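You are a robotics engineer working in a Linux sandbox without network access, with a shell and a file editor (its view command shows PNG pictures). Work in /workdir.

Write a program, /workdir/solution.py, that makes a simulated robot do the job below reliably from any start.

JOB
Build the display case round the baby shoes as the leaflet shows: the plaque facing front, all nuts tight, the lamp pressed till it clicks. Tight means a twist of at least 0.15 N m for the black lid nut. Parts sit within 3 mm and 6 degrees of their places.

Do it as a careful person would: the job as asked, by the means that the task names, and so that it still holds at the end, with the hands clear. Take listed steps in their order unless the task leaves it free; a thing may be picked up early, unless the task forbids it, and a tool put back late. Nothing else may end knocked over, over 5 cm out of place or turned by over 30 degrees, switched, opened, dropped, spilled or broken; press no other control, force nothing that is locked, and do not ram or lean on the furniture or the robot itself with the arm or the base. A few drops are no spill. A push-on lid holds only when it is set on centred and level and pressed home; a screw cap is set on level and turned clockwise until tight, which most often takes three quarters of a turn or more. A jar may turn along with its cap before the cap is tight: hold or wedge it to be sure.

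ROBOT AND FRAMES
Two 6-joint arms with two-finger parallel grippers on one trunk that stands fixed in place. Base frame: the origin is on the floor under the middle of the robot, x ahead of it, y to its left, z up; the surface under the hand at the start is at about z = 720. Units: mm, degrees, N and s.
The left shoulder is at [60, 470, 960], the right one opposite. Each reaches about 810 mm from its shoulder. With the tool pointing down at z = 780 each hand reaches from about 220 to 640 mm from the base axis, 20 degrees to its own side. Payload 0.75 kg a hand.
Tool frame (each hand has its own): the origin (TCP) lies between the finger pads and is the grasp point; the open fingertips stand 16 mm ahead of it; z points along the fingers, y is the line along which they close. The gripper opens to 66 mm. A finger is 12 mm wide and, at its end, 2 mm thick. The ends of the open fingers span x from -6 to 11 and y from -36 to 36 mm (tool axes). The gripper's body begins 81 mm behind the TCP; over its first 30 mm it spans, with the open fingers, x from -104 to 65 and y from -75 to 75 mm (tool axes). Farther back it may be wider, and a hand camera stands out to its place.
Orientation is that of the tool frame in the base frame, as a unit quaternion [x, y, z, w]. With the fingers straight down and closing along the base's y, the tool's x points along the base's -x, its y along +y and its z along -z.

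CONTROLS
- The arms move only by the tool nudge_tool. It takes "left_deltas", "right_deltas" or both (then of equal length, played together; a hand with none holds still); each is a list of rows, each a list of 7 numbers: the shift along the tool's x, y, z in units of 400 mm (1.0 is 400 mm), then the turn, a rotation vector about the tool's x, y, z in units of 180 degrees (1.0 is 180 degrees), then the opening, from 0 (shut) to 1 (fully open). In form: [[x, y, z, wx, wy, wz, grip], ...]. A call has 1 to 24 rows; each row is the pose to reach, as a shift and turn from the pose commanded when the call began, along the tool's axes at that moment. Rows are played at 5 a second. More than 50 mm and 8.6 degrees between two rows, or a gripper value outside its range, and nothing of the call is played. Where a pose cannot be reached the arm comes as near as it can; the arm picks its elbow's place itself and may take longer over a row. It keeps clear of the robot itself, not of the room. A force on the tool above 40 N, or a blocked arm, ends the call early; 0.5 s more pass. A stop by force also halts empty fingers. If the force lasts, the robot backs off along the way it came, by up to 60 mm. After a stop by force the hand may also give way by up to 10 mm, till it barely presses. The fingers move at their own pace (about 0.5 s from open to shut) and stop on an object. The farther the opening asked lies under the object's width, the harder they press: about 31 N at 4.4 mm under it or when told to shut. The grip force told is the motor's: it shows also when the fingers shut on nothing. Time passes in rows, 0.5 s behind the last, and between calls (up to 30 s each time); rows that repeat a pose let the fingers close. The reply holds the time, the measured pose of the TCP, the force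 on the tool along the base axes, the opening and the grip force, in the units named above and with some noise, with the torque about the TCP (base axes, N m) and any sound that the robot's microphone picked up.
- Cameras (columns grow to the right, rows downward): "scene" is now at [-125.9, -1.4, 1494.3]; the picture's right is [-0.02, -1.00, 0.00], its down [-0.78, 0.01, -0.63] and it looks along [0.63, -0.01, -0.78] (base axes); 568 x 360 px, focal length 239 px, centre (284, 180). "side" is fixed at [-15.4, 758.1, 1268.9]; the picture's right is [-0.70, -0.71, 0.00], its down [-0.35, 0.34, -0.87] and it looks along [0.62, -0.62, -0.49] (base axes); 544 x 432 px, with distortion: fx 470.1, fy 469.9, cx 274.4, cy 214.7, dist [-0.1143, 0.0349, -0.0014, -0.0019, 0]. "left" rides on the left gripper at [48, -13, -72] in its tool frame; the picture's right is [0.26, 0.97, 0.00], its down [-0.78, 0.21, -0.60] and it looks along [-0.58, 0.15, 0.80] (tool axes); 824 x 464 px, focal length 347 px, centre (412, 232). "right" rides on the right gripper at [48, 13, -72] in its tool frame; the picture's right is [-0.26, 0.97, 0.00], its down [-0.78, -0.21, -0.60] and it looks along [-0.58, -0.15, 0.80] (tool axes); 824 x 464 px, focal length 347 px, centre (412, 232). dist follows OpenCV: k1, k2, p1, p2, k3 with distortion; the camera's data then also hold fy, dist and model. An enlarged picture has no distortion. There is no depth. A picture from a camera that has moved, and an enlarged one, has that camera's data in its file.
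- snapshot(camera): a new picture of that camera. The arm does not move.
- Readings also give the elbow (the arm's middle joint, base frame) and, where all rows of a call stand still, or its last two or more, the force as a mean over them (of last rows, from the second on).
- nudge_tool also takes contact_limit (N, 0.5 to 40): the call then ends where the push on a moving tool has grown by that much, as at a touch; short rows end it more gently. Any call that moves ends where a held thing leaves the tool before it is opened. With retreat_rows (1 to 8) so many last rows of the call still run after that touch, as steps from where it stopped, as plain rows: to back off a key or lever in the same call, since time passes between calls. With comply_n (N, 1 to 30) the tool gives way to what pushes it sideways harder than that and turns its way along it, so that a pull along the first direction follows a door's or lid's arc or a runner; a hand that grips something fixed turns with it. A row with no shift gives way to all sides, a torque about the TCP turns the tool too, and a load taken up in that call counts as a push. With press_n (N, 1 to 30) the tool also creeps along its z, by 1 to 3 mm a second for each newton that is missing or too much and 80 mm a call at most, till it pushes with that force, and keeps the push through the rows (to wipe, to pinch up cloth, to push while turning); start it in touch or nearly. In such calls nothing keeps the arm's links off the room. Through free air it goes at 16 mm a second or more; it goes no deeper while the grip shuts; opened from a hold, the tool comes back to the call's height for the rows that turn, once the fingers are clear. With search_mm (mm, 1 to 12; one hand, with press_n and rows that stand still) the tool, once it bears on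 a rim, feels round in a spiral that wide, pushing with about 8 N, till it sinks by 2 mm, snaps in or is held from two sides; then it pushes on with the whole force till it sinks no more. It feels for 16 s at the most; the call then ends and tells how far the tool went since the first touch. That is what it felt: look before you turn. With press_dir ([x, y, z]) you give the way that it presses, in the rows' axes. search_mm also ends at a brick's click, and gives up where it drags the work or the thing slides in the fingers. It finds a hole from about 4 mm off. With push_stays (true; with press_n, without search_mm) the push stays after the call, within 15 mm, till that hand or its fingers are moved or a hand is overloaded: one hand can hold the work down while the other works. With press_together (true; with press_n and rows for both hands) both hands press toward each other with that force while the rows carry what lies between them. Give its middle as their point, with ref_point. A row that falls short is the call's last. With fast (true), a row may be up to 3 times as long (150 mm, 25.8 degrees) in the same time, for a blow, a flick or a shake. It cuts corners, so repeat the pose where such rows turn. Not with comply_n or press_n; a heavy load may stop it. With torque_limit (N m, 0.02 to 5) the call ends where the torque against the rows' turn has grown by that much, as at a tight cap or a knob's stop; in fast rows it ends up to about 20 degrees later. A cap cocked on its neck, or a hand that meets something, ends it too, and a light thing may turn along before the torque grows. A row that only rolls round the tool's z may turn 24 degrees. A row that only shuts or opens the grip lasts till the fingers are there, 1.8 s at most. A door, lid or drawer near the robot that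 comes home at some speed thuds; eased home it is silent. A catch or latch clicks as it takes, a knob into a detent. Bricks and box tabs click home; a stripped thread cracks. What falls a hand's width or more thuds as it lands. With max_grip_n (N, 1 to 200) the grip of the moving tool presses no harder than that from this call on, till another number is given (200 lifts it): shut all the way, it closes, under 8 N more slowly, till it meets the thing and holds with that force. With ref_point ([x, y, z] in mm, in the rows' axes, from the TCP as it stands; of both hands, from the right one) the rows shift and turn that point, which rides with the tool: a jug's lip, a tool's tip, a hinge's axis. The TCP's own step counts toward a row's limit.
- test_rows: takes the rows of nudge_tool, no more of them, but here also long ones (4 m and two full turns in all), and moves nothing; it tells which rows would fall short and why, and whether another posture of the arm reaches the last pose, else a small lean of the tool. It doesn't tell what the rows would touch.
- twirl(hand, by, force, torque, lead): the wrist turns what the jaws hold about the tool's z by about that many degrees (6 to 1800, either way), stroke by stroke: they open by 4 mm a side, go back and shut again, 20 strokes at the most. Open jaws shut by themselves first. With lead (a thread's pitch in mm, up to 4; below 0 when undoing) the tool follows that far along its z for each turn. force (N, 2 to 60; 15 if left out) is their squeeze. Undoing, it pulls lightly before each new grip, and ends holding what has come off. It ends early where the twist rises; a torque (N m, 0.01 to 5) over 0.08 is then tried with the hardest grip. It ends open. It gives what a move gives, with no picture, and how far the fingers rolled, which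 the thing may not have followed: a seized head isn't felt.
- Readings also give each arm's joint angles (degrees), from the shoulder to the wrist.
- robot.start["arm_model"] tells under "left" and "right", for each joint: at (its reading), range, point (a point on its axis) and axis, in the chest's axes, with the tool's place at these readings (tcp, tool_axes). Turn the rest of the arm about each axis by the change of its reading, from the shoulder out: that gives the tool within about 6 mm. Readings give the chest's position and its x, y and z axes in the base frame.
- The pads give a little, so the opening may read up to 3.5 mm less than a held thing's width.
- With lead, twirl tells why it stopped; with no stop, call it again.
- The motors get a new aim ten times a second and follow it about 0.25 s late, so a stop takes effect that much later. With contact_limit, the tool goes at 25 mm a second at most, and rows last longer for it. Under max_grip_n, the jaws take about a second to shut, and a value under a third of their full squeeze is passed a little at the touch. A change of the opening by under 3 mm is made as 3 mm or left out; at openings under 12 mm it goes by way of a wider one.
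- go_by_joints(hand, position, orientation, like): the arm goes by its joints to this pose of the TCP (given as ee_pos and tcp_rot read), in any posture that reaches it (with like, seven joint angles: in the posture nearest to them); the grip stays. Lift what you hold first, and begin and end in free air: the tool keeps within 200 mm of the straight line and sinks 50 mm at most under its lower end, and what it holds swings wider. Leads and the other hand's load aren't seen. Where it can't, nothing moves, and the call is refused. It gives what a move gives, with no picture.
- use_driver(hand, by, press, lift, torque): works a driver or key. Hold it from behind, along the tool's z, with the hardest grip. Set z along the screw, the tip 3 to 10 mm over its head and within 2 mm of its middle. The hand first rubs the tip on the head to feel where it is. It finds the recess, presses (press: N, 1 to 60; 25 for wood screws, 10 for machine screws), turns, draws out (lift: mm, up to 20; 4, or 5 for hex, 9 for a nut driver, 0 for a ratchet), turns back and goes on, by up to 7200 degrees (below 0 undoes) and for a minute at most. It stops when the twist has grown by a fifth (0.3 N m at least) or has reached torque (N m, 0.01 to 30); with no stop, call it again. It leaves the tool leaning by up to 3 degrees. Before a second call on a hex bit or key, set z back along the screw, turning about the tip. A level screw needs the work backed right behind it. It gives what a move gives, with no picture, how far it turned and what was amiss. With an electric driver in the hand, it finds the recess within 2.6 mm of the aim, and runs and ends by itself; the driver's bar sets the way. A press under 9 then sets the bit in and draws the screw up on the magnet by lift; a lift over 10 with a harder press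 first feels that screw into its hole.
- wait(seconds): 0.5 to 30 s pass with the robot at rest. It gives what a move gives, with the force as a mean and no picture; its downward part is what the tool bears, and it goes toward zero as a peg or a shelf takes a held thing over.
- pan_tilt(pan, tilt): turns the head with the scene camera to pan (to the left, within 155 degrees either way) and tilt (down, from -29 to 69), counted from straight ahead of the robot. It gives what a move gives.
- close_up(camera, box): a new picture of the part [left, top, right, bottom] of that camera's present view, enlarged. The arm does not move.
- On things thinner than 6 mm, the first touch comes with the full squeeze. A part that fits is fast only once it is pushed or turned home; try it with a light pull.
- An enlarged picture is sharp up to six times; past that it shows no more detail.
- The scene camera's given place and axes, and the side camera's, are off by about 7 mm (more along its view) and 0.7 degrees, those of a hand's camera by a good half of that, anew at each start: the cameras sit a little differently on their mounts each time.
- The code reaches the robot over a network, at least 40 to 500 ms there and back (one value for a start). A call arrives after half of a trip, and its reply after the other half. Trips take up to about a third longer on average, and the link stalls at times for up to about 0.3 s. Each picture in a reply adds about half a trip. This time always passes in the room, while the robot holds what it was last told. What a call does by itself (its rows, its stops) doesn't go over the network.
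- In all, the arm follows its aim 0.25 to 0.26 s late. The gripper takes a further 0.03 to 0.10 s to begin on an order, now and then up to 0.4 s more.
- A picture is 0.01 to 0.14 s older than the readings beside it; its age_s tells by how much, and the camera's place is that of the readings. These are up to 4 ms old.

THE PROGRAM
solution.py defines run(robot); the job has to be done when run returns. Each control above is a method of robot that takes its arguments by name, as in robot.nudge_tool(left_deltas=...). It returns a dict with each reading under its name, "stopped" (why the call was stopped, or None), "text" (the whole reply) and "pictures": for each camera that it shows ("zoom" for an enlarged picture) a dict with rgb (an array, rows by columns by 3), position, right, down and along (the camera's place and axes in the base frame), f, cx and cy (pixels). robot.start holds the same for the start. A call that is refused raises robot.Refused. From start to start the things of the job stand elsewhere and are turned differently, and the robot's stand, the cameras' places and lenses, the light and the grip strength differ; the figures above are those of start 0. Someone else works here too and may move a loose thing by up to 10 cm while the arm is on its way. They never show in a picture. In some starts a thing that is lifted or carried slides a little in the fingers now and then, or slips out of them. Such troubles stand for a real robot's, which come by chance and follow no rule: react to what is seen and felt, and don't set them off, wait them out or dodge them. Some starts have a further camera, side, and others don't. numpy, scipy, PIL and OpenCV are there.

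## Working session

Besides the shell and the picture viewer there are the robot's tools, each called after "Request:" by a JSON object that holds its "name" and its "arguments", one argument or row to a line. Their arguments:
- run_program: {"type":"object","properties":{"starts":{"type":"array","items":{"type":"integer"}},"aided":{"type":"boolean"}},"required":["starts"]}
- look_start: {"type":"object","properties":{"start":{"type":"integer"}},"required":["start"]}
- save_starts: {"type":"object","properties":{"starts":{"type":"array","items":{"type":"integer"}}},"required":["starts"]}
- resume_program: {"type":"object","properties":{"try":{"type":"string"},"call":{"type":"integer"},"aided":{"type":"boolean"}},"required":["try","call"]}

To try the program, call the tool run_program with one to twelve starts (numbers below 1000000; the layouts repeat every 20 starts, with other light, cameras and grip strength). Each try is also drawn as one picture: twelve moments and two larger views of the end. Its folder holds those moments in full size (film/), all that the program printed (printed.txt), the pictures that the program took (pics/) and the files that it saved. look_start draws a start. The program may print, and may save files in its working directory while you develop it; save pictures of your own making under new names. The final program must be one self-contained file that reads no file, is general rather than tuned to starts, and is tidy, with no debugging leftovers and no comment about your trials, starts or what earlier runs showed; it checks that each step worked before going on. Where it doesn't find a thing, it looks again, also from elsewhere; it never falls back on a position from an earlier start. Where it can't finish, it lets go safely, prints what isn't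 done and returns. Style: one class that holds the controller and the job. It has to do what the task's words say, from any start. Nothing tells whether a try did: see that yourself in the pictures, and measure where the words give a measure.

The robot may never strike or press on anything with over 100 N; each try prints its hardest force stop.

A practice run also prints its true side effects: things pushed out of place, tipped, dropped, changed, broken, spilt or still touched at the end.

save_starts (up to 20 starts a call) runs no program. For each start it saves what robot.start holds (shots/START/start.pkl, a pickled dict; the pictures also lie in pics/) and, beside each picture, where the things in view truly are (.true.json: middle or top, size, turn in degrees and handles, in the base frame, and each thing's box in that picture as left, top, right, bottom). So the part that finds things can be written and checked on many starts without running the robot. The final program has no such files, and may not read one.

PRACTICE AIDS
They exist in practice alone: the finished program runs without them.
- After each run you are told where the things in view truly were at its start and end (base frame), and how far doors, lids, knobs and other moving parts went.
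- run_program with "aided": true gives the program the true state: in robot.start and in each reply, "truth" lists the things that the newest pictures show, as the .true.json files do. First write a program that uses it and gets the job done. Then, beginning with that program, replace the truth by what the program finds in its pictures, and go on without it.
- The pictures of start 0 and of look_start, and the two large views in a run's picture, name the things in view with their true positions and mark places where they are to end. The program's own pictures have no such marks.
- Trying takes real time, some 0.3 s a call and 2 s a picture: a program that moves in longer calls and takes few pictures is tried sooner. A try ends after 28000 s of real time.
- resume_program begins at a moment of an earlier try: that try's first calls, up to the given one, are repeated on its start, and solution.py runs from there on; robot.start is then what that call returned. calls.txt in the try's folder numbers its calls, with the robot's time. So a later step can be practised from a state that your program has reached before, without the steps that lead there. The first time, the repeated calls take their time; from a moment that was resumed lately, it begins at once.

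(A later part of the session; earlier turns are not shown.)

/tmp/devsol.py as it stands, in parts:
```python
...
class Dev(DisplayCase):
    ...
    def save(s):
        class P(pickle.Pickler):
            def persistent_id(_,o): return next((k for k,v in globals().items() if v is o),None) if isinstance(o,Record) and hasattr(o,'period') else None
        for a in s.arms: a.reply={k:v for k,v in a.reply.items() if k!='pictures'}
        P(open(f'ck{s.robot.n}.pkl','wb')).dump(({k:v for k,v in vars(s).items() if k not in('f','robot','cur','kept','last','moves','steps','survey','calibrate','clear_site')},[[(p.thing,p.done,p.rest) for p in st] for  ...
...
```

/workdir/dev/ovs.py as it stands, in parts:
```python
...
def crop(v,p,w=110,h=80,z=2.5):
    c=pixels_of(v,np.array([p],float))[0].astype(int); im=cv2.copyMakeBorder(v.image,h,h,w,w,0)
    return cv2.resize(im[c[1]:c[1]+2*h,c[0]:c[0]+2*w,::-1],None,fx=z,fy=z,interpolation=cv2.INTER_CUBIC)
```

View /workdir/runs/034_start380/film.png

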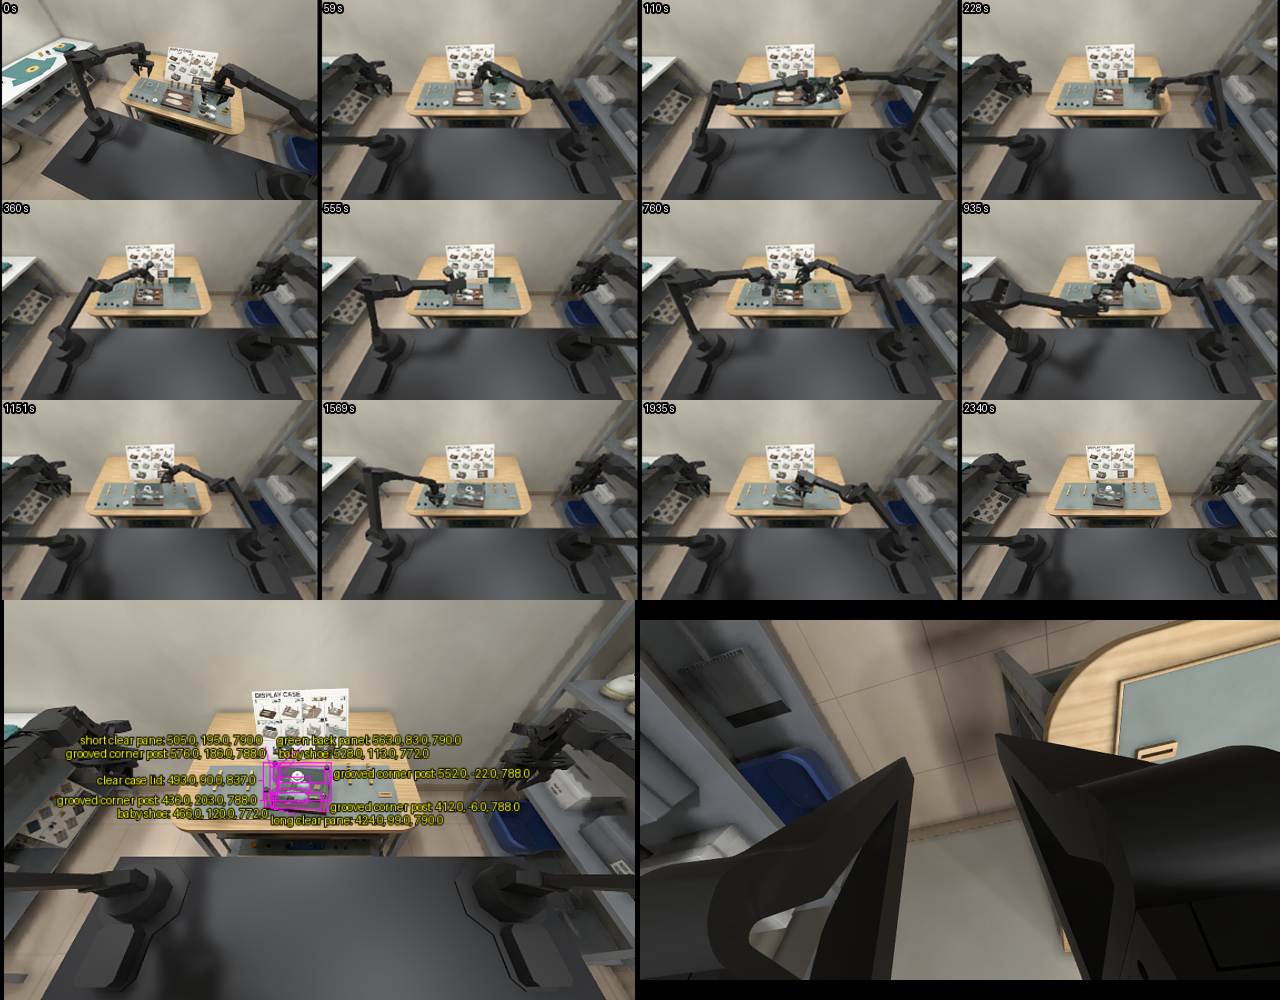

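```bash
cd /workdir && grep -n "stroke\|TURN" runs/031_start360/printed.txt | cut -c1-170 | head -130
```

```text
(no output)
```

```bash
cd /workdir && python3 -c "
from PIL import Image
im=Image.open('runs/034_start380/film.png'); print(im.size)
im.crop((240,740,360,830)).resize((1080,810),Image.LANCZOS).save('/tmp/a.png')"; ls runs/031_start360; ls runs/031_start360/*.txt; grep -n "stroke\|TURN" runs/031_start360/log.txt | cut -c1-170 | head -130
```

```text
(1280, 1000)
calls.txt
ck1064.pkl
ck116.pkl
ck1165.pkl
ck182.pkl
ck208.pkl
ck246.pkl
ck286.pkl
ck30.pkl
ck325.pkl
ck363.pkl
ck449.pkl
ck532.pkl
ck604.pkl
ck683.pkl
ck710.pkl
ck73.pkl
ck852.pkl
ck960.pkl
film
film.png
kept.pkl
log.txt
moves.pkl
ov
pics
printed.txt
solution.py
runs/031_start360/calls.txt
runs/031_start360/log.txt
runs/031_start360/printed.txt
1072:[737 t850] TURN right tilt -45.0 rows 11
1083:[746 t868]   stroke 83.01 0.0 z [ 0.9 -0.2  3.8 -0.   0.   0. ] gap 20.1 [-8.6, -12.3, 4.2] [0.02, 0.12, 0.04] None
1089:[751 t879]   stroke 83.64 83.01 z [ 0.4 -0.2  3.5 -0.   0.  -0. ] gap 20.1 [-6.2, -10.0, 4.0] [0.07, 0.11, 0.07] None
1095:[756 t889]   stroke 83.16 166.65 z [ 0.4 -0.2  3.5 -0.   0.   0. ] gap 20.7 [-7.2, -9.2, 3.3] [0.01, 0.03, 0.04] None
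1101:[761 t899]   stroke 83.21 249.81 z [ 0.4 -0.2  3.1 -0.  -0.  -0. ] gap 20.7 [-5.4, -9.0, 1.3] [0.13, 0.01, 0.06] None
1107:[766 t909]   stroke 83.57 333.02 z [ 0.3 -0.1  2.9 -0.   0.   0. ] gap 20.1 [-6.4, -8.9, 0.6] [0.15, 0.06, 0.08] None
1113:[771 t918]   stroke 83.11 416.59 z [ 0.4 -0.1  2.9 -0.   0.   0. ] gap 20.7 [-5.1, -10.0, 1.2] [0.05, 0.07, 0.04] None
1119:[776 t927]   stroke 83.22 499.7 z [ 0.3 -0.1  2.5 -0.   0.  -0. ] gap 21.0 [-3.1, -7.2, -0.1] [0.14, -0.13, 0.06] None
1125:[781 t936]   stroke 83.51 582.92 z [ 0.3 -0.1  2.3 -0.  -0.  -0. ] gap 20.1 [-4.3, -7.9, 1.4] [0.19, -0.07, 0.05] None
1131:[786 t945]   stroke 83.32 666.44 z [ 0.3 -0.1  2.  -0.  -0.  -0. ] gap 20.1 [-2.9, -7.3, 1.3] [0.08, 0.02, 0.07] None
1137:[791 t955]   stroke 83.46 749.75 z [ 0.3 -0.1  1.9 -0.  -0.  -0. ] gap 20.7 [-3.3, -7.7, -0.4] [0.08, 0.02, 0.07] None
1143:[796 t964]   stroke 82.99 833.21 z [ 0.2 -0.1  1.7 -0.  -0.  -0. ] gap 20.7 [-6.8, -11.7, 0.5] [0.06, 0.04, 0.09] None
1149:[801 t974]   stroke 83.63 916.2 z [ 0.2 -0.1  1.5 -0.  -0.  -0. ] gap 20.1 [-5.0, -9.1, -0.8] [0.14, -0.11, 0.1] None
1155:[806 t983]   stroke 83.85 999.83 z [ 0.3 -0.1  1.3 -0.   0.  -0. ] gap 20.1 [-4.5, -9.2, 0.3] [0.08, -0.12, 0.1] None
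1161:[811 t992]   stroke 83.18 1083.68 z [ 0.2 -0.1  1.  -0.   0.   0. ] gap 20.7 [-6.4, -9.5, 0.1] [0.06, 0.05, 0.04] None
1167:[816 t1002]   stroke 83.37 1166.86 z [ 0.2 -0.1  0.8 -0.  -0.  -0. ] gap 20.7 [-4.7, -7.7, 1.8] [0.08, 0.06, 0.04] None
1173:[823 t1013]   stroke 82.78 1250.23 z [ 0.2 -0.1  0.6 -0.   0.  -0. ] gap 20.1 [-7.8, -11.2, 1.5] [0.08, -0.12, -0.01] None
1179:[828 t1022]   stroke 82.36 1333.01 z [ 0.2 -0.1  0.4 -0.   0.  -0. ] gap 20.1 [-6.0, -10.7, 2.1] [0.06, 0.06, 0.05] None
1185:[833 t1032]   stroke 82.2 1415.38 z [ 0.3 -0.1  0.2 -0.   0.   0. ] gap 20.1 [-5.8, -9.5, 1.9] [-0.09, -0.07, 0.09] None
1191:[838 t1042]   stroke 82.46 1497.58 z [ 0.2 -0.1 -0.  -0.   0.  -0. ] gap 20.4 [-4.5, -9.3, 2.3] [-0.04, 0.05, 0.29] None
1197:[843 t1050]   stroke 22.82 1580.03 z [ 0.2 -0.1  0.1 -0.   0.   0. ] gap 21.0 [8.0, 4.9, -1.3] [-0.01, 0.08, 0.27] None
1203:[848 t1056]   stroke 22.82 1610.03 z [ 0.2 -0.1  0.  -0.   0.  -0. ] gap 21.0 [9.6, 6.2, -2.0] [0.01, 0.05, 0.2] None
1242:[881 t1093] TURN left tilt -0.0 rows 20
1249:[890 t1110]   stroke 149.64 0.0 z [ 0.4  0.4  3.8 -0.  -0.1  0. ] gap 20.7 [-13.8, 6.5, 1.0] [-0.12, -0.02, 0.08] None
1253:[896 t1124]   stroke 149.81 149.64 z [ 0.4  0.2  3.2 -0.1 -0.1  0. ] gap 21.0 [-10.9, 5.4, 1.0] [-0.24, 0.02, 0.1] None
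1257:[901 t1137]   stroke 149.9 299.45 z [ 0.4  0.2  2.9 -0.1 -0.   0. ] gap 20.7 [-10.5, 4.5, -0.1] [-0.13, -0.12, 0.11] None
1261:[906 t1150]   stroke 149.99 449.35 z [ 0.4  0.2  2.4 -0.1 -0.  -0. ] gap 20.1 [8.9, -5.4, 0.8] [-0.07, 0.13, 0.07] None
1265:[911 t1163]   stroke 149.95 599.34 z [ 0.4  0.2  2.1 -0.  -0.1 -0. ] gap 20.1 [-10.2, 4.4, 0.5] [-0.16, -0.1, 0.09] None
1269:[916 t1175]   stroke 149.96 749.29 z [ 0.3  0.2  1.6 -0.1 -0.   0. ] gap 20.1 [-0.3, -0.2, 2.1] [-0.09, 0.02, 0.08] None
1273:[921 t1188]   stroke 149.92 899.26 z [ 0.4  0.2  1.2 -0.  -0.  -0. ] gap 20.4 [-1.5, 1.0, -0.2] [-0.16, -0.01, 0.11] None
1277:[926 t1201]   stroke 149.76 1049.18 z [ 0.4  0.2  0.8  0.  -0.   0. ] gap 20.4 [-1.5, 0.6, -0.8] [-0.14, -0.1, 0.08] None
1281:[931 t1213]   stroke 149.94 1198.94 z [ 0.3  0.2  0.5  0.   0.  -0. ] gap 20.4 [6.7, -3.6, 3.1] [0.06, 0.19, 0.05] None
1286:[936 t1227]   stroke 141.56 1348.88 z [0.3 0.2 0.1 0.  0.  0. ] gap 20.1 [4.8, -2.1, 1.8] [0.0, 0.04, -0.25] stopped in row 20 (left hand): the torque grew by the am
1299:[949 t1243]   stroke 21.53 1490.44 z [ 0.4  0.3 -0.3  0.   0.  -0. ] gap 21.0 [-9.8, 6.3, 0.7] [-0.07, -0.06, 0.32] None
1303:[956 t1250]   stroke 22.08 1520.44 z [ 0.3  0.2 -0.1  0.   0.   0. ] gap 21.0 [-11.2, 5.3, 0.3] [0.04, -0.08, 0.27] None
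1335:[985 t1282] TURN right tilt -15.0 rows 20
1344:[997 t1304]   stroke 150.0 0.0 z [-0.2  0.   4.4 -0.  -0.  -0. ] gap 20.1 [-6.4, -10.5, 1.5] [0.15, -0.01, 0.12] None
1349:[1002 t1318]   stroke 149.35 150.0 z [-0.1 -0.   3.9 -0.  -0.  -0. ] gap 20.1 [-6.8, -10.5, 3.7] [-0.01, 0.02, 0.08] None
1354:[1007 t1331]   stroke 149.74 299.35 z [-0.1 -0.   3.4 -0.  -0.   0. ] gap 20.1 [-7.7, -10.6, 1.1] [-0.07, 0.04, 0.12] None
1359:[1012 t1345]   stroke 149.95 449.08 z [-0.1 -0.   3.  -0.  -0.   0. ] gap 20.1 [-5.3, -10.3, -0.1] [0.08, 0.0, 0.09] None
1364:[1017 t1358]   stroke 150.39 599.03 z [-0.  -0.   2.6 -0.  -0.   0. ] gap 20.4 [-6.0, -11.6, 0.4] [0.19, -0.01, 0.1] None
1369:[1022 t1370]   stroke 150.22 749.42 z [-0.1 -0.1  2.2 -0.1 -0.  -0. ] gap 20.7 [-5.9, -9.6, 0.1] [0.21, -0.02, 0.1] None
1374:[1027 t1383]   stroke 150.14 899.64 z [-0.1 -0.1  1.7 -0.   0.   0. ] gap 21.0 [-5.3, -9.9, 0.5] [0.13, -0.02, 0.13] None
1379:[1032 t1396]   stroke 150.24 1049.77 z [-0.  -0.   1.4 -0.1 -0.  -0. ] gap 20.7 [-5.9, -10.8, -1.0] [0.17, -0.09, 0.12] None
1384:[1037 t1409]   stroke 150.01 1200.02 z [-0.1 -0.   1.  -0.  -0.  -0. ] gap 20.1 [-5.9, -9.4, 0.9] [-0.08, 0.16, 0.11] None
1390:[1042 t1424]   stroke 143.47 1350.02 z [-0.   0.   0.5 -0.  -0.   0. ] gap 20.1 [3.9, 7.2, 5.0] [-0.11, 0.01, -0.31] stopped in row 20 (right hand): the torque grew 
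1405:[1055 t1441]   stroke 21.59 1493.49 z [-0.1 -0.   0.3 -0.  -0.  -0. ] gap 20.7 [10.0, 9.7, -0.7] [0.04, 0.0, 0.37] None
1410:[1060 t1447]   stroke 21.96 1523.49 z [-0.  -0.   0.1 -0.  -0.   0. ] gap 20.7 [7.7, 8.2, -0.9] [0.02, 0.01, 0.3] None
1445:[1090 t1479] TURN left tilt -0.0 rows 20
1452:[1098 t1495]   stroke 149.7 0.0 z [-0.1  0.1  4.4  0.1 -0.  -0. ] gap 20.7 [3.7, -2.6, 3.9] [0.07, 0.19, 0.09] None
1456:[1103 t1509]   stroke 150.23 149.7 z [-0.2  0.1  3.7 -0.   0.  -0. ] gap 21.0 [2.2, -1.6, 0.9] [-0.04, -0.14, 0.07] None
1460:[1108 t1523]   stroke 150.08 299.93 z [ 0.1  0.   3.4  0.  -0.   0. ] gap 20.7 [6.4, -6.1, 0.6] [0.1, 0.04, 0.07] None
1464:[1113 t1538]   stroke 150.14 450.01 z [-0.1  0.1  2.8 -0.  -0.   0. ] gap 20.1 [5.3, -3.9, 0.5] [0.01, 0.04, 0.09] None
1468:[1118 t1552]   stroke 150.44 600.16 z [ 0.1  0.   2.7 -0.  -0.   0. ] gap 20.1 [3.6, -3.9, 0.9] [-0.02, 0.07, 0.06] None
1472:[1123 t1566]   stroke 149.96 750.6 z [ 0.1 -0.   2.2  0.  -0.  -0. ] gap 20.4 [5.5, -4.8, 0.1] [-0.04, 0.15, 0.15] None
1476:[1128 t1579]   stroke 150.05 900.56 z [ 0.1  0.   1.9  0.  -0.  -0. ] gap 20.7 [3.8, -3.9, -0.1] [0.01, 0.12, 0.07] None
1480:[1133 t1593]   stroke 149.61 1050.61 z [ 0.1 -0.   1.4  0.  -0.  -0. ] gap 20.7 [3.0, -1.7, -0.2] [0.01, 0.09, 0.08] None
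1484:[1138 t1608]   stroke 150.07 1200.21 z [-0.   0.   0.8  0.   0.  -0. ] gap 21.0 [3.4, -2.9, 0.7] [-0.06, -0.07, 0.08] None
1489:[1143 t1622]   stroke 116.73 1350.28 z [0.1 0.  0.5 0.  0.  0. ] gap 20.7 [-0.1, 1.8, 0.6] [0.07, 0.02, -0.21] stopped in row 18 (left hand): the torque grew by the 
1504:[1156 t1637]   stroke 21.69 1467.01 z [ 0.   0.1  0.3  0.1 -0.   0. ] gap 21.0 [-4.3, 4.4, 0.0] [-0.04, -0.04, 0.27] None
1508:[1161 t1643]   stroke 21.48 1497.01 z [-0.1  0.   0.1 -0.   0.   0. ] gap 21.0 [-5.6, 3.8, 0.2] [-0.07, -0.02, 0.29] None
```

View /tmp/a.png

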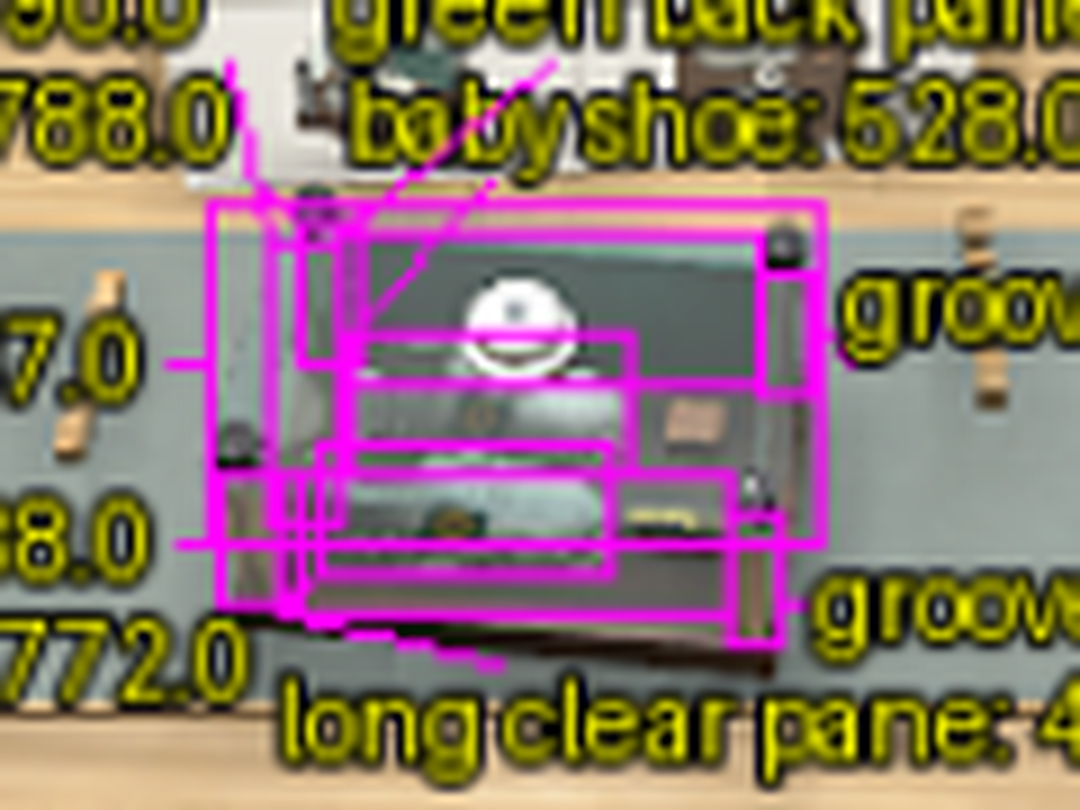

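```bash
cd /workdir && cp /tmp/src_034/i_skills.py src/i_skills.py && diff -r src /tmp/src_034 && echo "src = 034"; cat dev/r1.py; cat dev/log.py; sed -n 25,75p runs/033_start372/calls.txt | tr '\n' ';'; cat runs/033_start372/printed.txt
```

```text
src = 034
DROPS={
 284:[('plaque',1,25,None,10,(-20,140)),('lid',1,0,None,-12,(4,-3))],
 286:[('shoe',2,20,X,30,(0,0)),('short pane',1,0,None,-14,(0,0))],
 288:[('green panel',1,0,None,-14,(0,8)),('short pane',2,0,None,-20,(0,-14))],
 290:[('plaque',1,-25,None,10,(-10,100)),('long pane',1,0,None,-14,(0,0))],
 291:[('post',2,8,Z,0,(30,-50))],
 296:[('plaque',1,-25,None,10,(-30,80))],
}
def run(robot):
    Dev.drops=DROPS.get(int(os.getcwd().split('start')[-1]) if 'start' in os.getcwd() else 0,())
    attempt(Dev(robot))
import pickle,time,os,traceback
np.set_printoptions(precision=1,suppress=True,linewidth=220)
class Spy:
    def __init__(s,robot,job): s.r,s.job,s.n,s.t=robot,job,0,0; s.start=robot.start; s.Refused=robot.Refused
    def __getattr__(s,name):
        def call(**kw):
            if getattr(s.job,'open_from',None):
                k,g=s.job.open_from; s.job.open_from=None
                for rows in (v for n,v in kw.items() if n.endswith('deltas')):
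                    for row in rows[k:]: row[6]=g
            r=getattr(s.r,name)(**kw); s.n+=1; s.t=r.get('time_s',s.t)
            extra={k:v for k,v in kw.items() if k not in('left_deltas','right_deltas','position','orientation','press_dir','camera','box')}
            if name not in('snapshot','close_up'):
                txt=' | '.join(l for l in r['text'].splitlines() if l.strip() and 'joints allow' not in l and not l.startswith(('time_s','left_','right_','chest','head pan')))
                if r['stopped'] or 'heard' in r['text'] or 'out of reach' in r['text']: s.job.note('   CALL',name,extra,'stopped',r['stopped'],txt[:500])
            return r
        return call
_fit=fit_edges
def fit_edges(view,model,*a,**k):
    Dev.used=model; return _fit(view,model,*a,**k)
class Dev(DisplayCase):
    def __init__(s,robot):
        s.f=open('log.txt','w'); os.makedirs('ov',exist_ok=True); s.robot=Spy(robot,s); s.cur=None; s.kept=[]; s.moves=[]
        if 'scene' not in robot.start.get('pictures',{}): robot.start['pictures']=pickle.load(open('/workdir/shots/0/start.pkl','rb'))['pictures']
        super().__init__(s.robot)
    def note(s,*a):
        print(f'[{s.robot.n} t{s.robot.t:.0f}]',*[np.round(x,2) if isinstance(x,(float,np.floating)) else x for x in a],file=s.f,flush=True)
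    def snapshot(s,camera,box=None):
        v=super().snapshot(camera,box); v.n=s.robot.n; return v
    def sight(s,view,thing,model=None):
        f=super().sight(view,thing,model); f.view,f.thing,f.model=view,thing,s.used; s.last=f; return f
    def believe(s,fit): s.last=fit; super().believe(fit)
    def observe(s,view,thing,loose=None,errors=None,model=None):
        start=inverse(where(view.camera))@where(thing)
        ok=super().observe(view,thing,loose,errors,model); f=s.last
        if f.shown>0: s.note('     see',view.camera.name,thing.kind.name,'ok' if ok else 'NO',f'm{f.match:.2f} n{f.shown:.0f}',f.step,'sd',np.sqrt(np.diag(f.doubt)))
        if hasattr(view,'n') and f.shown>0:
            to=inverse(where(view.camera))
            solids=apply(to,np.vstack([s.obstacles(thing,True)]+[s.arm_solids(a,a.camera is not view.camera) for a in s.arms if thing.parent is not a.tool]))
            if s.cur is None or s.cur[0] is not view: s.cur=(view,np.ascontiguousarray(view.image[...,::-1]))
            im=s.cur[1]
            for u in visible_samples(view,f.model,f.pose,solids,5).pixels.round().astype(int): im[u[1]:u[1]+2,u[0]:u[0]+2]=((0,255,0) if thing is s.base else (255,255,0)) if ok else (0,0,255)
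            cv2.putText(im,str(view.n),(4,20),0,.7,(255,0,255),2); cv2.imwrite(f'ov/{view.n:04d}.jpg',im,[1,85])
            s.kept.append(dict(n=view.n,f=view.f,centre=view.centre,name=thing.kind.name,start=start,prior=f.prior,pose=f.pose,ok=ok,match=f.match,solids=solids.astype(np.float32),held=any(a.held is thing for a in s.arms),cam=view.camera.name,gap=[a.gap for a in s.arms],tool=[to@where(a.tool) for a in s.arms]))
        return ok
    def plan(s,things,spot):
        p=super().plan(things,spot)
        if p: s.note('PLAN',spot.kind.name,spot.seats[0][:3,3],p.arm.name,'tilt',-np.degrees(np.arcsin(p.grasp[2,0])),'hold',apply(p.grasp,PAD),'cost',p.cost,'pass' if p.passing else '', 'relay' if p.spot is not spot else '')
        return p
    def follow(s,arm,poses,learn=True,**o):
        q0,tr=arm.joints.copy(),arm.trim.copy(); r=super().follow(arm,poses,learn,**o)
        s.moves.append(dict(n=s.robot.n,arm=arm.name,q0=q0,want=s.joints_for(arm,poses[-1]),prev=s.joints_for(arm,poses[-2]) if len(poses)>1 else q0,got=arm.joints.copy(),aim=backward(arm.shoulder,arm.command),trim=tr,learn=learn,miss=where(arm.tool)[:3,3]-poses[-1][:3,3],k=len(poses),held=arm.held and arm.held.kind.name,F=r[arm.name+'_force'],M=r[arm.name+'_torque'],step=arm.in_step))
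        return r
    def save(s):
        class P(pickle.Pickler):
            def persistent_id(_,o): return next((k for k,v in globals().items() if v is o),None) if isinstance(o,Record) and hasattr(o,'period') else None
        for a in s.arms: a.reply={k:v for k,v in a.reply.items() if k!='pictures'}
        P(open(f'ck{s.robot.n}.pkl','wb')).dump(({k:v for k,v in vars(s).items() if k not in('f','robot','cur','kept','last','moves','steps','survey','calibrate','clear_site')},[[(p.thing,p.done,p.rest) for p in st] for st in s.steps],s.robot.n))
    def load(s,path):
        class U(pickle.Unpickler):
            def persistent_load(_,k): return globals()[k]
        d,th,s.robot.n=U(open(path,'rb')).load(); vars(s).update(d)
        for t in s.things+s.lost: vars(t).setdefault('known',True); vars(t).setdefault('askew',False); vars(t).setdefault('home',None); vars(t).setdefault('seen',True)
        for st,t in zip(s.steps,th):
            for p,x in zip(st,sorted(t,key=lambda x:x[0] is not None and x[0].kind is PLAQUE)): p.thing,p.done,p.rest=x
    def finish(s):
        pickle.dump(s.moves,open('moves.pkl','wb'))
        pickle.dump(s.kept,open('kept.pkl','wb')); s.note('END cpu',time.process_time())
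    def persist(s,work,*a,**k):
        if work!=s.complete: return super().persist(work,*a,**k)
        spot=a[0]
        if spot.done or [p is spot for st in s.steps for p in st].index(True)>=s.upto: return
        s.save()
        try: super().persist(work,*a,tries=5)
        except RuntimeError as e:
            s.note('FAIL',e)
            if not s.go_on: raise
            s.free_hands(); s.things=[t for t in s.things if not(t.kind is spot.kind and t.parent is None and t.home is not None)]; s.lost=[t for t in s.lost if t.kind is not spot.kind]
    drops=(); slips={}; fuse=None; upto=99; go_on=False
    def attach(s,arm,thing,grasp):
        super().attach(arm,thing,grasp); name=thing.kind.name
        s.grips=getattr(s,'grips',[])+[name]; s.fuse=s.slips.get((name,s.grips.count(name)))
    def send(s,arm,aims,**o):
        if arm.held is not None and s.fuse is not None:
            if len(aims)>=s.fuse:
                thing,k=arm.held,s.fuse; s.fuse=arm.held=None; s.open_from=(k-1,min(1,(arm.gap+9)/66))
                super().send(arm,aims[:k+1]); arm.opening=arm.gap; s.note('DROP',thing.kind.name,where(thing)[:3,3],where(thing)[:3,2]); s.lose(thing); raise RuntimeError('dropped on purpose')
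            s.fuse-=len(aims)
        return super().send(arm,aims,**o)
    def pick(s,plan):
        super().pick(plan)
        if s.robot.n>2100: raise KeyboardInterrupt
        s.picked=getattr(s,'picked',[])+[plan.thing.kind.name]
        for name,nth,tilt,axis,rise,aside in s.drops:
            if name==plan.thing.kind.name and s.picked.count(name)==nth:
                if axis is Z: s.base.pose=shift(*aside)@s.base.pose@spin(Z,tilt); s.note('DROP base belief'); continue
                arm=plan.arm; at=where(arm.tool); p=shift(*aside,rise)@frame(at[:3,3])@(spin(Y,tilt)@frame(turn=at[:3,:3]) if axis is None else frame(turn=at[:3,:3])@spin(axis,tilt))
                s.move(arm,s.within_reach(arm,p)); s.note('DROP',name,where(plan.thing)[:3,3],where(plan.thing)[:3,2])
                arm.held=None; s.set_opening(arm,min(66,arm.gap+(3 if plan.thing.kind.pane else 40))); s.lose(plan.thing); raise RuntimeError('dropped on purpose')
def attempt(job,resume=None):
    if resume: job.load(resume); job.survey=lambda:None; job.calibrate=lambda a:None; sv=vars(job).copy()
    try: job.build()
    except (Exception,KeyboardInterrupt): job.note('CRASH',traceback.format_exc()); print(traceback.format_exc())
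    finally: job.finish()
25 46.4 s snapshot;26 50.5 s nudge_tool;27 50.8 s snapshot;28 55.8 s nudge_tool;29 58.4 s nudge_tool;30 58.5 s snapshot;31 65.7 s nudge_tool;32 70.7 s nudge_tool;33 70.8 s snapshot;34 72.7 s nudge_tool;35 72.9 s snapshot;36 74.6 s nudge_tool;37 74.8 s close_up;38 79.8 s nudge_tool;39 80.0 s snapshot;40 80.2 s close_up;41 80.5 s close_up;42 80.8 s close_up;43 81.2 s close_up;44 81.4 s close_up;45 81.7 s close_up;46 88.6 s close_up;47 88.9 s snapshot;48 89.2 s close_up;49 89.5 s close_up;50 89.8 s close_up;51 90.1 s close_up;52 90.4 s close_up;53 90.7 s close_up;54 100.0 s nudge_tool;55 100.2 s snapshot;56 104.3 s nudge_tool;57 104.5 s snapshot;58 109.1 s nudge_tool;59 109.2 s close_up;60 112.9 s nudge_tool;61 113.1 s snapshot;62 113.4 s close_up;63 113.7 s close_up;64 114.0 s close_up;65 114.3 s close_up;66 114.6 s close_up;67 114.9 s close_up;68 123.6 s nudge_tool;69 123.8 s snapshot;70 127.9 s nudge_tool;71 128.1 s snapshot;72 132.3 s nudge_tool;73 132.5 s close_up;74 136.2 s nudge_tool;75 136.4 s snapshot;Setback: the shoe is not where it was.
Setback: no shoe is found within reach.
Setback: no shoe is found within reach.
Setback: no shoe is found within reach.
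Setback: no shoe is found within reach.
Setback: no shoe is found within reach.
Setback: no shoe is found within reach.
Setback: no shoe is found within reach.
Giving up: no shoe is found within reach.
Not done: shoe, shoe, cube, plaque, post, post, post, post, green panel, short pane, short pane, long pane, lid, nut, nut, nut, nut, lamp.
```

```bash
cd /workdir && cat src/h_plan.py
```

```text
    # ------------------------------------------------------------ choosing hand and grasp

    def strain(self, arm, poses):
        """What speaks against these tool poses: infinite out of the arm's range, more near its end or an earlier failure."""
        shoulder = where(arm.seats[0])[:3, 3]
        flat = poses.reshape(-1, 4, 4)
        joints, stretch = backward(shoulder, flat), np.linalg.norm(wrist_of(flat) - shoulder, axis=1)
        spare = np.minimum(joints - JOINT_RANGES[:, 0], JOINT_RANGES[:, 1] - joints).min(1)
        cost = np.clip((stretch - REACH + 30) / 30, 0, None) ** 2 * 0.6 + np.clip(1 - spare / 12, 0, None) + np.abs(joints[:, 5]) / 600
        for failed in arm.shunned:
            cost += 2.5 * ((np.linalg.norm(flat[:, :3, 3] - failed[:3, 3], axis=1) < 25)
                           & (np.sum(flat[:, :3, :3] * failed[:3, :3], (1, 2)) > 1 + 2 * np.cos(25 * DEG)))
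        return np.where((stretch < REACH) & (spare > 0), cost, np.inf).reshape(poses.shape[:-2])

    def crowding(self, arm, poses, opening, obstacles, own=NOTHING):
        """What speaks against the gripper at these poses; own is a thing that only the fingers may come near.

        The arm keeps clear of the trunk by its readings, so there the pose as it would be read counts too.
        """
        hand, fingers, body = hand_solids(opening, -arm.side), np.inf, np.inf
        for pose in poses:
            solids = apply(pose, hand)
            fingers = min(fingers, clearance(solids[:4], obstacles))
            body = min(body, clearance(solids[4:], np.vstack([obstacles, own])))
            if solids[..., 0].min() < TRUNK[..., 0].max() + 50:
                body = min(body, clearance(apply(forward(arm.shoulder, self.joints_for(arm, pose)), hand), TRUNK))
            if fingers < 0.8 or body < 4:
                return np.inf
        return max(0, 1 - fingers / 7) * 1.5 + (1 - body / 15)

    def taking(self, arm, thing):
        """The hand's ways to take a thing where it stands: the strain of each grasp, and a function for its crowding."""
        sort, obstacles, at = thing.kind, self.obstacles(thing), where(thing)
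        grasps, costs = grasps_of(sort)
        picks, own = self.leaned(arm, at @ grasps) if sort.pane or at[2, 2] < 0.5 else at @ grasps, apply(at, sort.solids)
        leans = np.linalg.norm(picks[:, :3, 2] - (at @ grasps)[:, :3, 2], axis=1) / DEG

        @functools.cache
        def crowding(index):
            poses = [picks[index], picks[index] @ shift(z=-35)]
            return min((self.crowding(arm, poses, opening, obstacles, own) + cost, opening)
                       for opening, cost in ((opening_for(sort, grasps[index]), 0), (span(sort, grasps[index]) + 11, 0.7)))

        return costs + awkwardness(picks) + leans + np.maximum(self.strain(arm, picks), self.strain(arm, shift(z=25) @ picks)), crowding

    def setting(self, arm, thing, spot):
        """The same for setting it down at a place, for each grasp and seat."""
        grasps, costs = grasps_of(thing.kind)
        sets, obstacles = (where(self.base) @ spot.seats) @ grasps[:, None], self.obstacles(thing)
        known = {}

        def crowding(index, seat):
            pose = sets[index, seat]
            key = tuple(pose.round(2).ravel())
            if key not in known:
                known[key] = self.crowding(arm, [pose, pose @ shift(z=-30)], span(thing.kind, grasps[index]) + 6, obstacles)
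            return known[key]

        strain = np.maximum(self.strain(arm, sets), self.strain(arm, shift(z=spot.depth + 12) @ sets))
        return costs[:, None] + awkwardness(sets) + strain, crowding

    def direct_plan(self, arm, thing, spot, limit):
        """The best way for one hand to bring a thing to a place, if it costs less than limit."""
        (take, at_take), (put, at_put), best = self.taking(arm, thing), self.setting(arm, thing, spot), None
        least = take + put.min(1)
        for index in np.argsort(least):
            if least[index] >= limit:
                break
            for seat in np.argsort(put[index]):
                cost = take[index] + at_take(index)[0] + put[index, seat]
                if cost >= limit:
                    break
                cost += at_put(index, seat)
                if cost < limit:
                    limit, best = cost, Record(cost=cost, thing=thing, arm=arm, grasp=grasps_of(thing.kind)[0][index],
                                               opening=at_take(index)[1], spot=spot, seat=spot.seats[seat], passing=None)
        return best

    def passing_plan(self, giver, taker, thing, spot, limit):
        """The best way to take a thing with one hand and pass it to the other."""
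        (take, at_take), (put, at_put) = self.taking(giver, thing), self.setting(taker, thing, spot)
        grasps = grasps_of(thing.kind)[0]
        if min(take) + put.min() + 2 >= limit:
            return None
        take = np.array([cost + at_take(index)[0] if cost < limit else np.inf for index, cost in enumerate(take)])
        for index, seat in np.argwhere(put < limit):
            put[index, seat] += at_put(index, seat)
        bodies = grasps[:, :3, 3] - 110 * grasps[:, :3, 2]
        total = np.where(np.linalg.norm(bodies[:, None] - bodies, axis=2) > 125, take[:, None] + put.min(1) + 2, np.inf)
        middle = frame(-np.mean(thing.kind.holds, 0))
        meetings = np.array([shift(x, y, 905) @ spin(Z, yaw) @ spin(Y, pitch) @ middle for x in (330, 380) for y in (-70, 0, 70)
                             for yaw in (-110, -90, -70, 70, 90, 110) for pitch in (-20, 0, 20)])
        for first, second in zip(*np.unravel_index(np.argsort(total, axis=None)[:6000], total.shape)):
            if total[first, second] >= limit:
                break
            giving, taking = ([apply(grasp @ shift(z=-back), hand_solids(opening_for(thing.kind, grasp), -arm.side)) for back in (0, 40)]
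                              for grasp, arm in ((grasps[first], giver), (grasps[second], taker)))
            if clearance(giving[0], np.vstack(taking)) > 12 and clearance(giving[1], taking[0]) > 12:
                strain = sum(self.strain(arm, meetings @ grasps[index] @ shift(z=-back))
                             for index, arm in ((first, giver), (second, taker)) for back in (0, 60))
                strain += np.abs(meetings[:, 2, 0])
                if np.isfinite(strain.min()):
                    passing = Record(arm=taker, grasp=grasps[second], meeting=meetings[strain.argmin()])
                    return Record(cost=total[first, second], thing=thing, arm=giver, grasp=grasps[first], opening=at_take(first)[1],
                                  spot=spot, seat=spot.seats[put[second].argmin()], passing=passing)
        return None

    def free_spots(self, thing):
        """Level places with room for a thing and the fingers: on the mat and, for a small thing, on the base or the lid."""
        size, base, obstacles = np.ptp(thing.kind.solids, axis=(0, 1)), where(self.base), self.obstacles(thing)
        spots = [(where(self.mat) @ shift(x, y) @ spin(Z, -90), 48) for x in range(-120, 121, 24) for y in range(-384, 385, 24)]
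        if thing.kind.tumbles and self.placed(LID):
            spots += [(base @ shift(x, y, ROOF), 40) for x in (-22, 22) for y in (-62, 62)]
        if thing.kind.tumbles and not self.placed(POST):
            spots += [(base @ shift(x, -104), 10) for x in (-10, 10, 30)]
        return [pose for pose, margin in spots if clearance(apply(pose, block((*size[:2] + margin, 10), low=3)), obstacles) > 0]

    def resting_place(self, sort, pose, *mouths):
        pose = inverse(where(self.base)) @ pose
        return place(sort, *pose[:3, 3], yaw_of(pose), *mouths)

    def relay_plan(self, giver, taker, thing, spot, limit):
        """The best way to set a thing down where it can be taken afresh; for a shoe that is a last resort."""
        detour, turn = (9.0, 180) if thing.kind is SHOE else (2.5, 30)
        if self.taking(giver, thing)[0].min() + self.setting(taker, thing, spot)[0].min() + detour >= limit:
            return None
        poses = sorted(self.free_spots(thing), key=lambda pose: max(np.linalg.norm(pose[:3, 3] - arm.shoulder) for arm in self.arms))
        home, best = thing.pose, None
        near, far = poses[:3] + poses[4:9:2], poses[12::8]
        for pose, yaw in itertools.product(near + far, range(0, thing.kind.period or 1, turn)):
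            if best is not None and any(pose is other for other in far):
                break
            thing.pose = pose @ spin(Z, yaw)
            onward = self.direct_plan(taker, thing, spot, limit - detour)
            if onward is None and best is None and thing.kind is SHOE:
                onward = self.passing_plan(self.other(taker), taker, thing, spot, limit - detour)
            thing.pose = home
            if onward is not None:
                rest, left = self.resting_place(thing.kind, pose @ spin(Z, yaw)), limit - detour - onward.cost
                first = self.direct_plan(giver, thing, rest, left)
                if first is None and best is None and thing.kind is PLAQUE:
                    first = self.passing_plan(giver, self.other(giver), thing, rest, left)
                if first is not None:
                    first.cost += detour + onward.cost
                    limit, best = first.cost, first
        return best

    def plan(self, things, spot):
        """The best way to get one of these things to a place, or None. Either end of a lying post may become its top."""
        ways, best = [(self.direct_plan, [arm]) for arm in self.arms], None
        ways += [(self.passing_plan, arms) for arms in itertools.permutations(self.arms) if not spot.kind.tumbles]
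        ways += [(self.relay_plan, arms) for arms in itertools.product(self.arms, repeat=2) if not (spot.kind.pane or spot.kind is LID)]
        for (planner, arms), thing in itertools.product(ways, things):
            home, either_way = thing.pose, thing.kind is POST and thing.pose[2, 2] < 0.5
            for thing.pose in (home, home @ shift(z=POST.height) @ spin(Y, 180)) if either_way else (home,):
                if found := planner(*arms, thing, spot, 25.0 if best is None else best.cost):
                    best, found.pose = found, thing.pose
            thing.pose = home
        if best is not None:
            best.thing.pose = best.pose
        return best

    def walled_in(self, thing):
        """Whether no hand could take a loose thing once the case stands."""
        self.stands.append(apply(where(self.base), CASE))
        ways = [self.taking(arm, thing) for arm in self.arms]
        self.stands.pop()
        return not any(np.isfinite(crowding(index)[0]) for costs, crowding in ways for index in np.flatnonzero(np.isfinite(costs)))

    def escape_plan(self, thing):
        """The best way to move a thing to a free spot well away from the base."""
        case, best = apply(where(self.base), CASE), None
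        poses = [pose for pose in self.free_spots(thing) if pose[0, 3] > 250 and clearance(apply(pose, thing.kind.solids), case, 45) >= 45]
        for pose, arm in itertools.product(sorted(poses, key=lambda pose: np.linalg.norm(pose[:2, 3] - case.mean(1)[0, :2]))[:8], self.arms):
            best = self.direct_plan(arm, thing, self.resting_place(thing.kind, pose), 25.0 if best is None else best.cost) or best
        return best

    def turning_plan(self, spot):
        """The hand, and its grasps round a nut from first to last, for a long clockwise stroke with little tilt."""
        at, obstacles, best = where(self.base) @ spot.seats[0], self.obstacles(spot.thing), None
        for tilt, arm in itertools.product(sorted(range(-50, 51, 5), key=abs), self.arms):
            if best is not None and best.worth > 7.5 * STROKE_ROWS - 1.5 * abs(tilt):
                break
            grasps = np.array([grasp_at((0, 0, 8.5), turn, tilt) for turn in np.arange(0, -360, -7.5)])
            poses = at @ grasps
            costs = np.maximum(self.strain(arm, poses), self.strain(arm, shift(z=20) @ poses))
            for index in np.flatnonzero(np.isfinite(costs)):
                costs[index] += self.crowding(arm, [poses[index]], NUT.width + 12, obstacles)
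            rolls = backward(arm.shoulder, poses)[:, 5]
            for first in np.flatnonzero(np.isfinite(costs)):
                run = (first + np.arange(STROKE_ROWS + 1)) % len(poses)
                run = run[np.cumprod(np.isfinite(costs[run]) & (np.abs(np.diff(rolls[run], prepend=rolls[first])) < 30)) > 0]
                worth = 7.5 * (len(run) - 1) - 1.5 * abs(tilt) - 10 * costs[run].mean()
                if len(run) > 3 and (best is None or worth > best.worth):
                    best = Record(worth=worth, arm=arm, grasps=grasps[run])
        return best

    def vantage(self, arms, points, sides, worker=None):
        """The hand and pose from which these points are best seen, as nearly as may be from one of these sides, or None.

        It keeps away from the arm worker and from the room under it.
        """
        obstacles, best, limit = self.obstacles(), None, 12.0
        busy = NOTHING if worker is None else self.arm_solids(worker, True)
        screens = np.vstack([self.obstacles(worker and worker.held, opaque=True), busy])
        busy = np.vstack([busy - depth * Z for depth in (0, 55, 110)])
        options = np.array(list(itertools.product(range(0, 360, 15), range(-15, 61, 15), (230, 290, 350))))
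        for arm in arms:
            lens, ray = arm.camera.pose[:3, 3], arm.camera.pose[:3, :3] @ unit([0, -0.3, 1])
            poses = np.array([frame(points.mean(0)) @ spin(Z, yaw) @ spin(Y, -tilt) @ DOWN @ frame(-lens - distance * ray)
                              for yaw, tilt, distance in options])
            costs = self.strain(arm, poses) + options[:, 2] / 200 + 6 * (1 + np.min(poses[:, :3, :3] @ ray @ unit(sides).T, 1))
            if worker is not None:
                costs[(wrist_of(poses)[:, 1] - wrist_of(where(worker.tool))[1]) * arm.side < 80] = np.inf
            for index in np.argsort(costs):
                if costs[index] >= limit:
                    break
                hand, eye = apply(poses[index], hand_solids(OPEN, -arm.side)), apply(poses[index], lens)
                cost = costs[index] + 4 * hidden(points - eye, screens - eye).mean()
                if cost < limit and clearance(hand, obstacles, 30) >= 30 and clearance(hand, busy, 45) >= 45:
                    limit, best = cost, Record(arm=arm, pose=poses[index])
        return best
```

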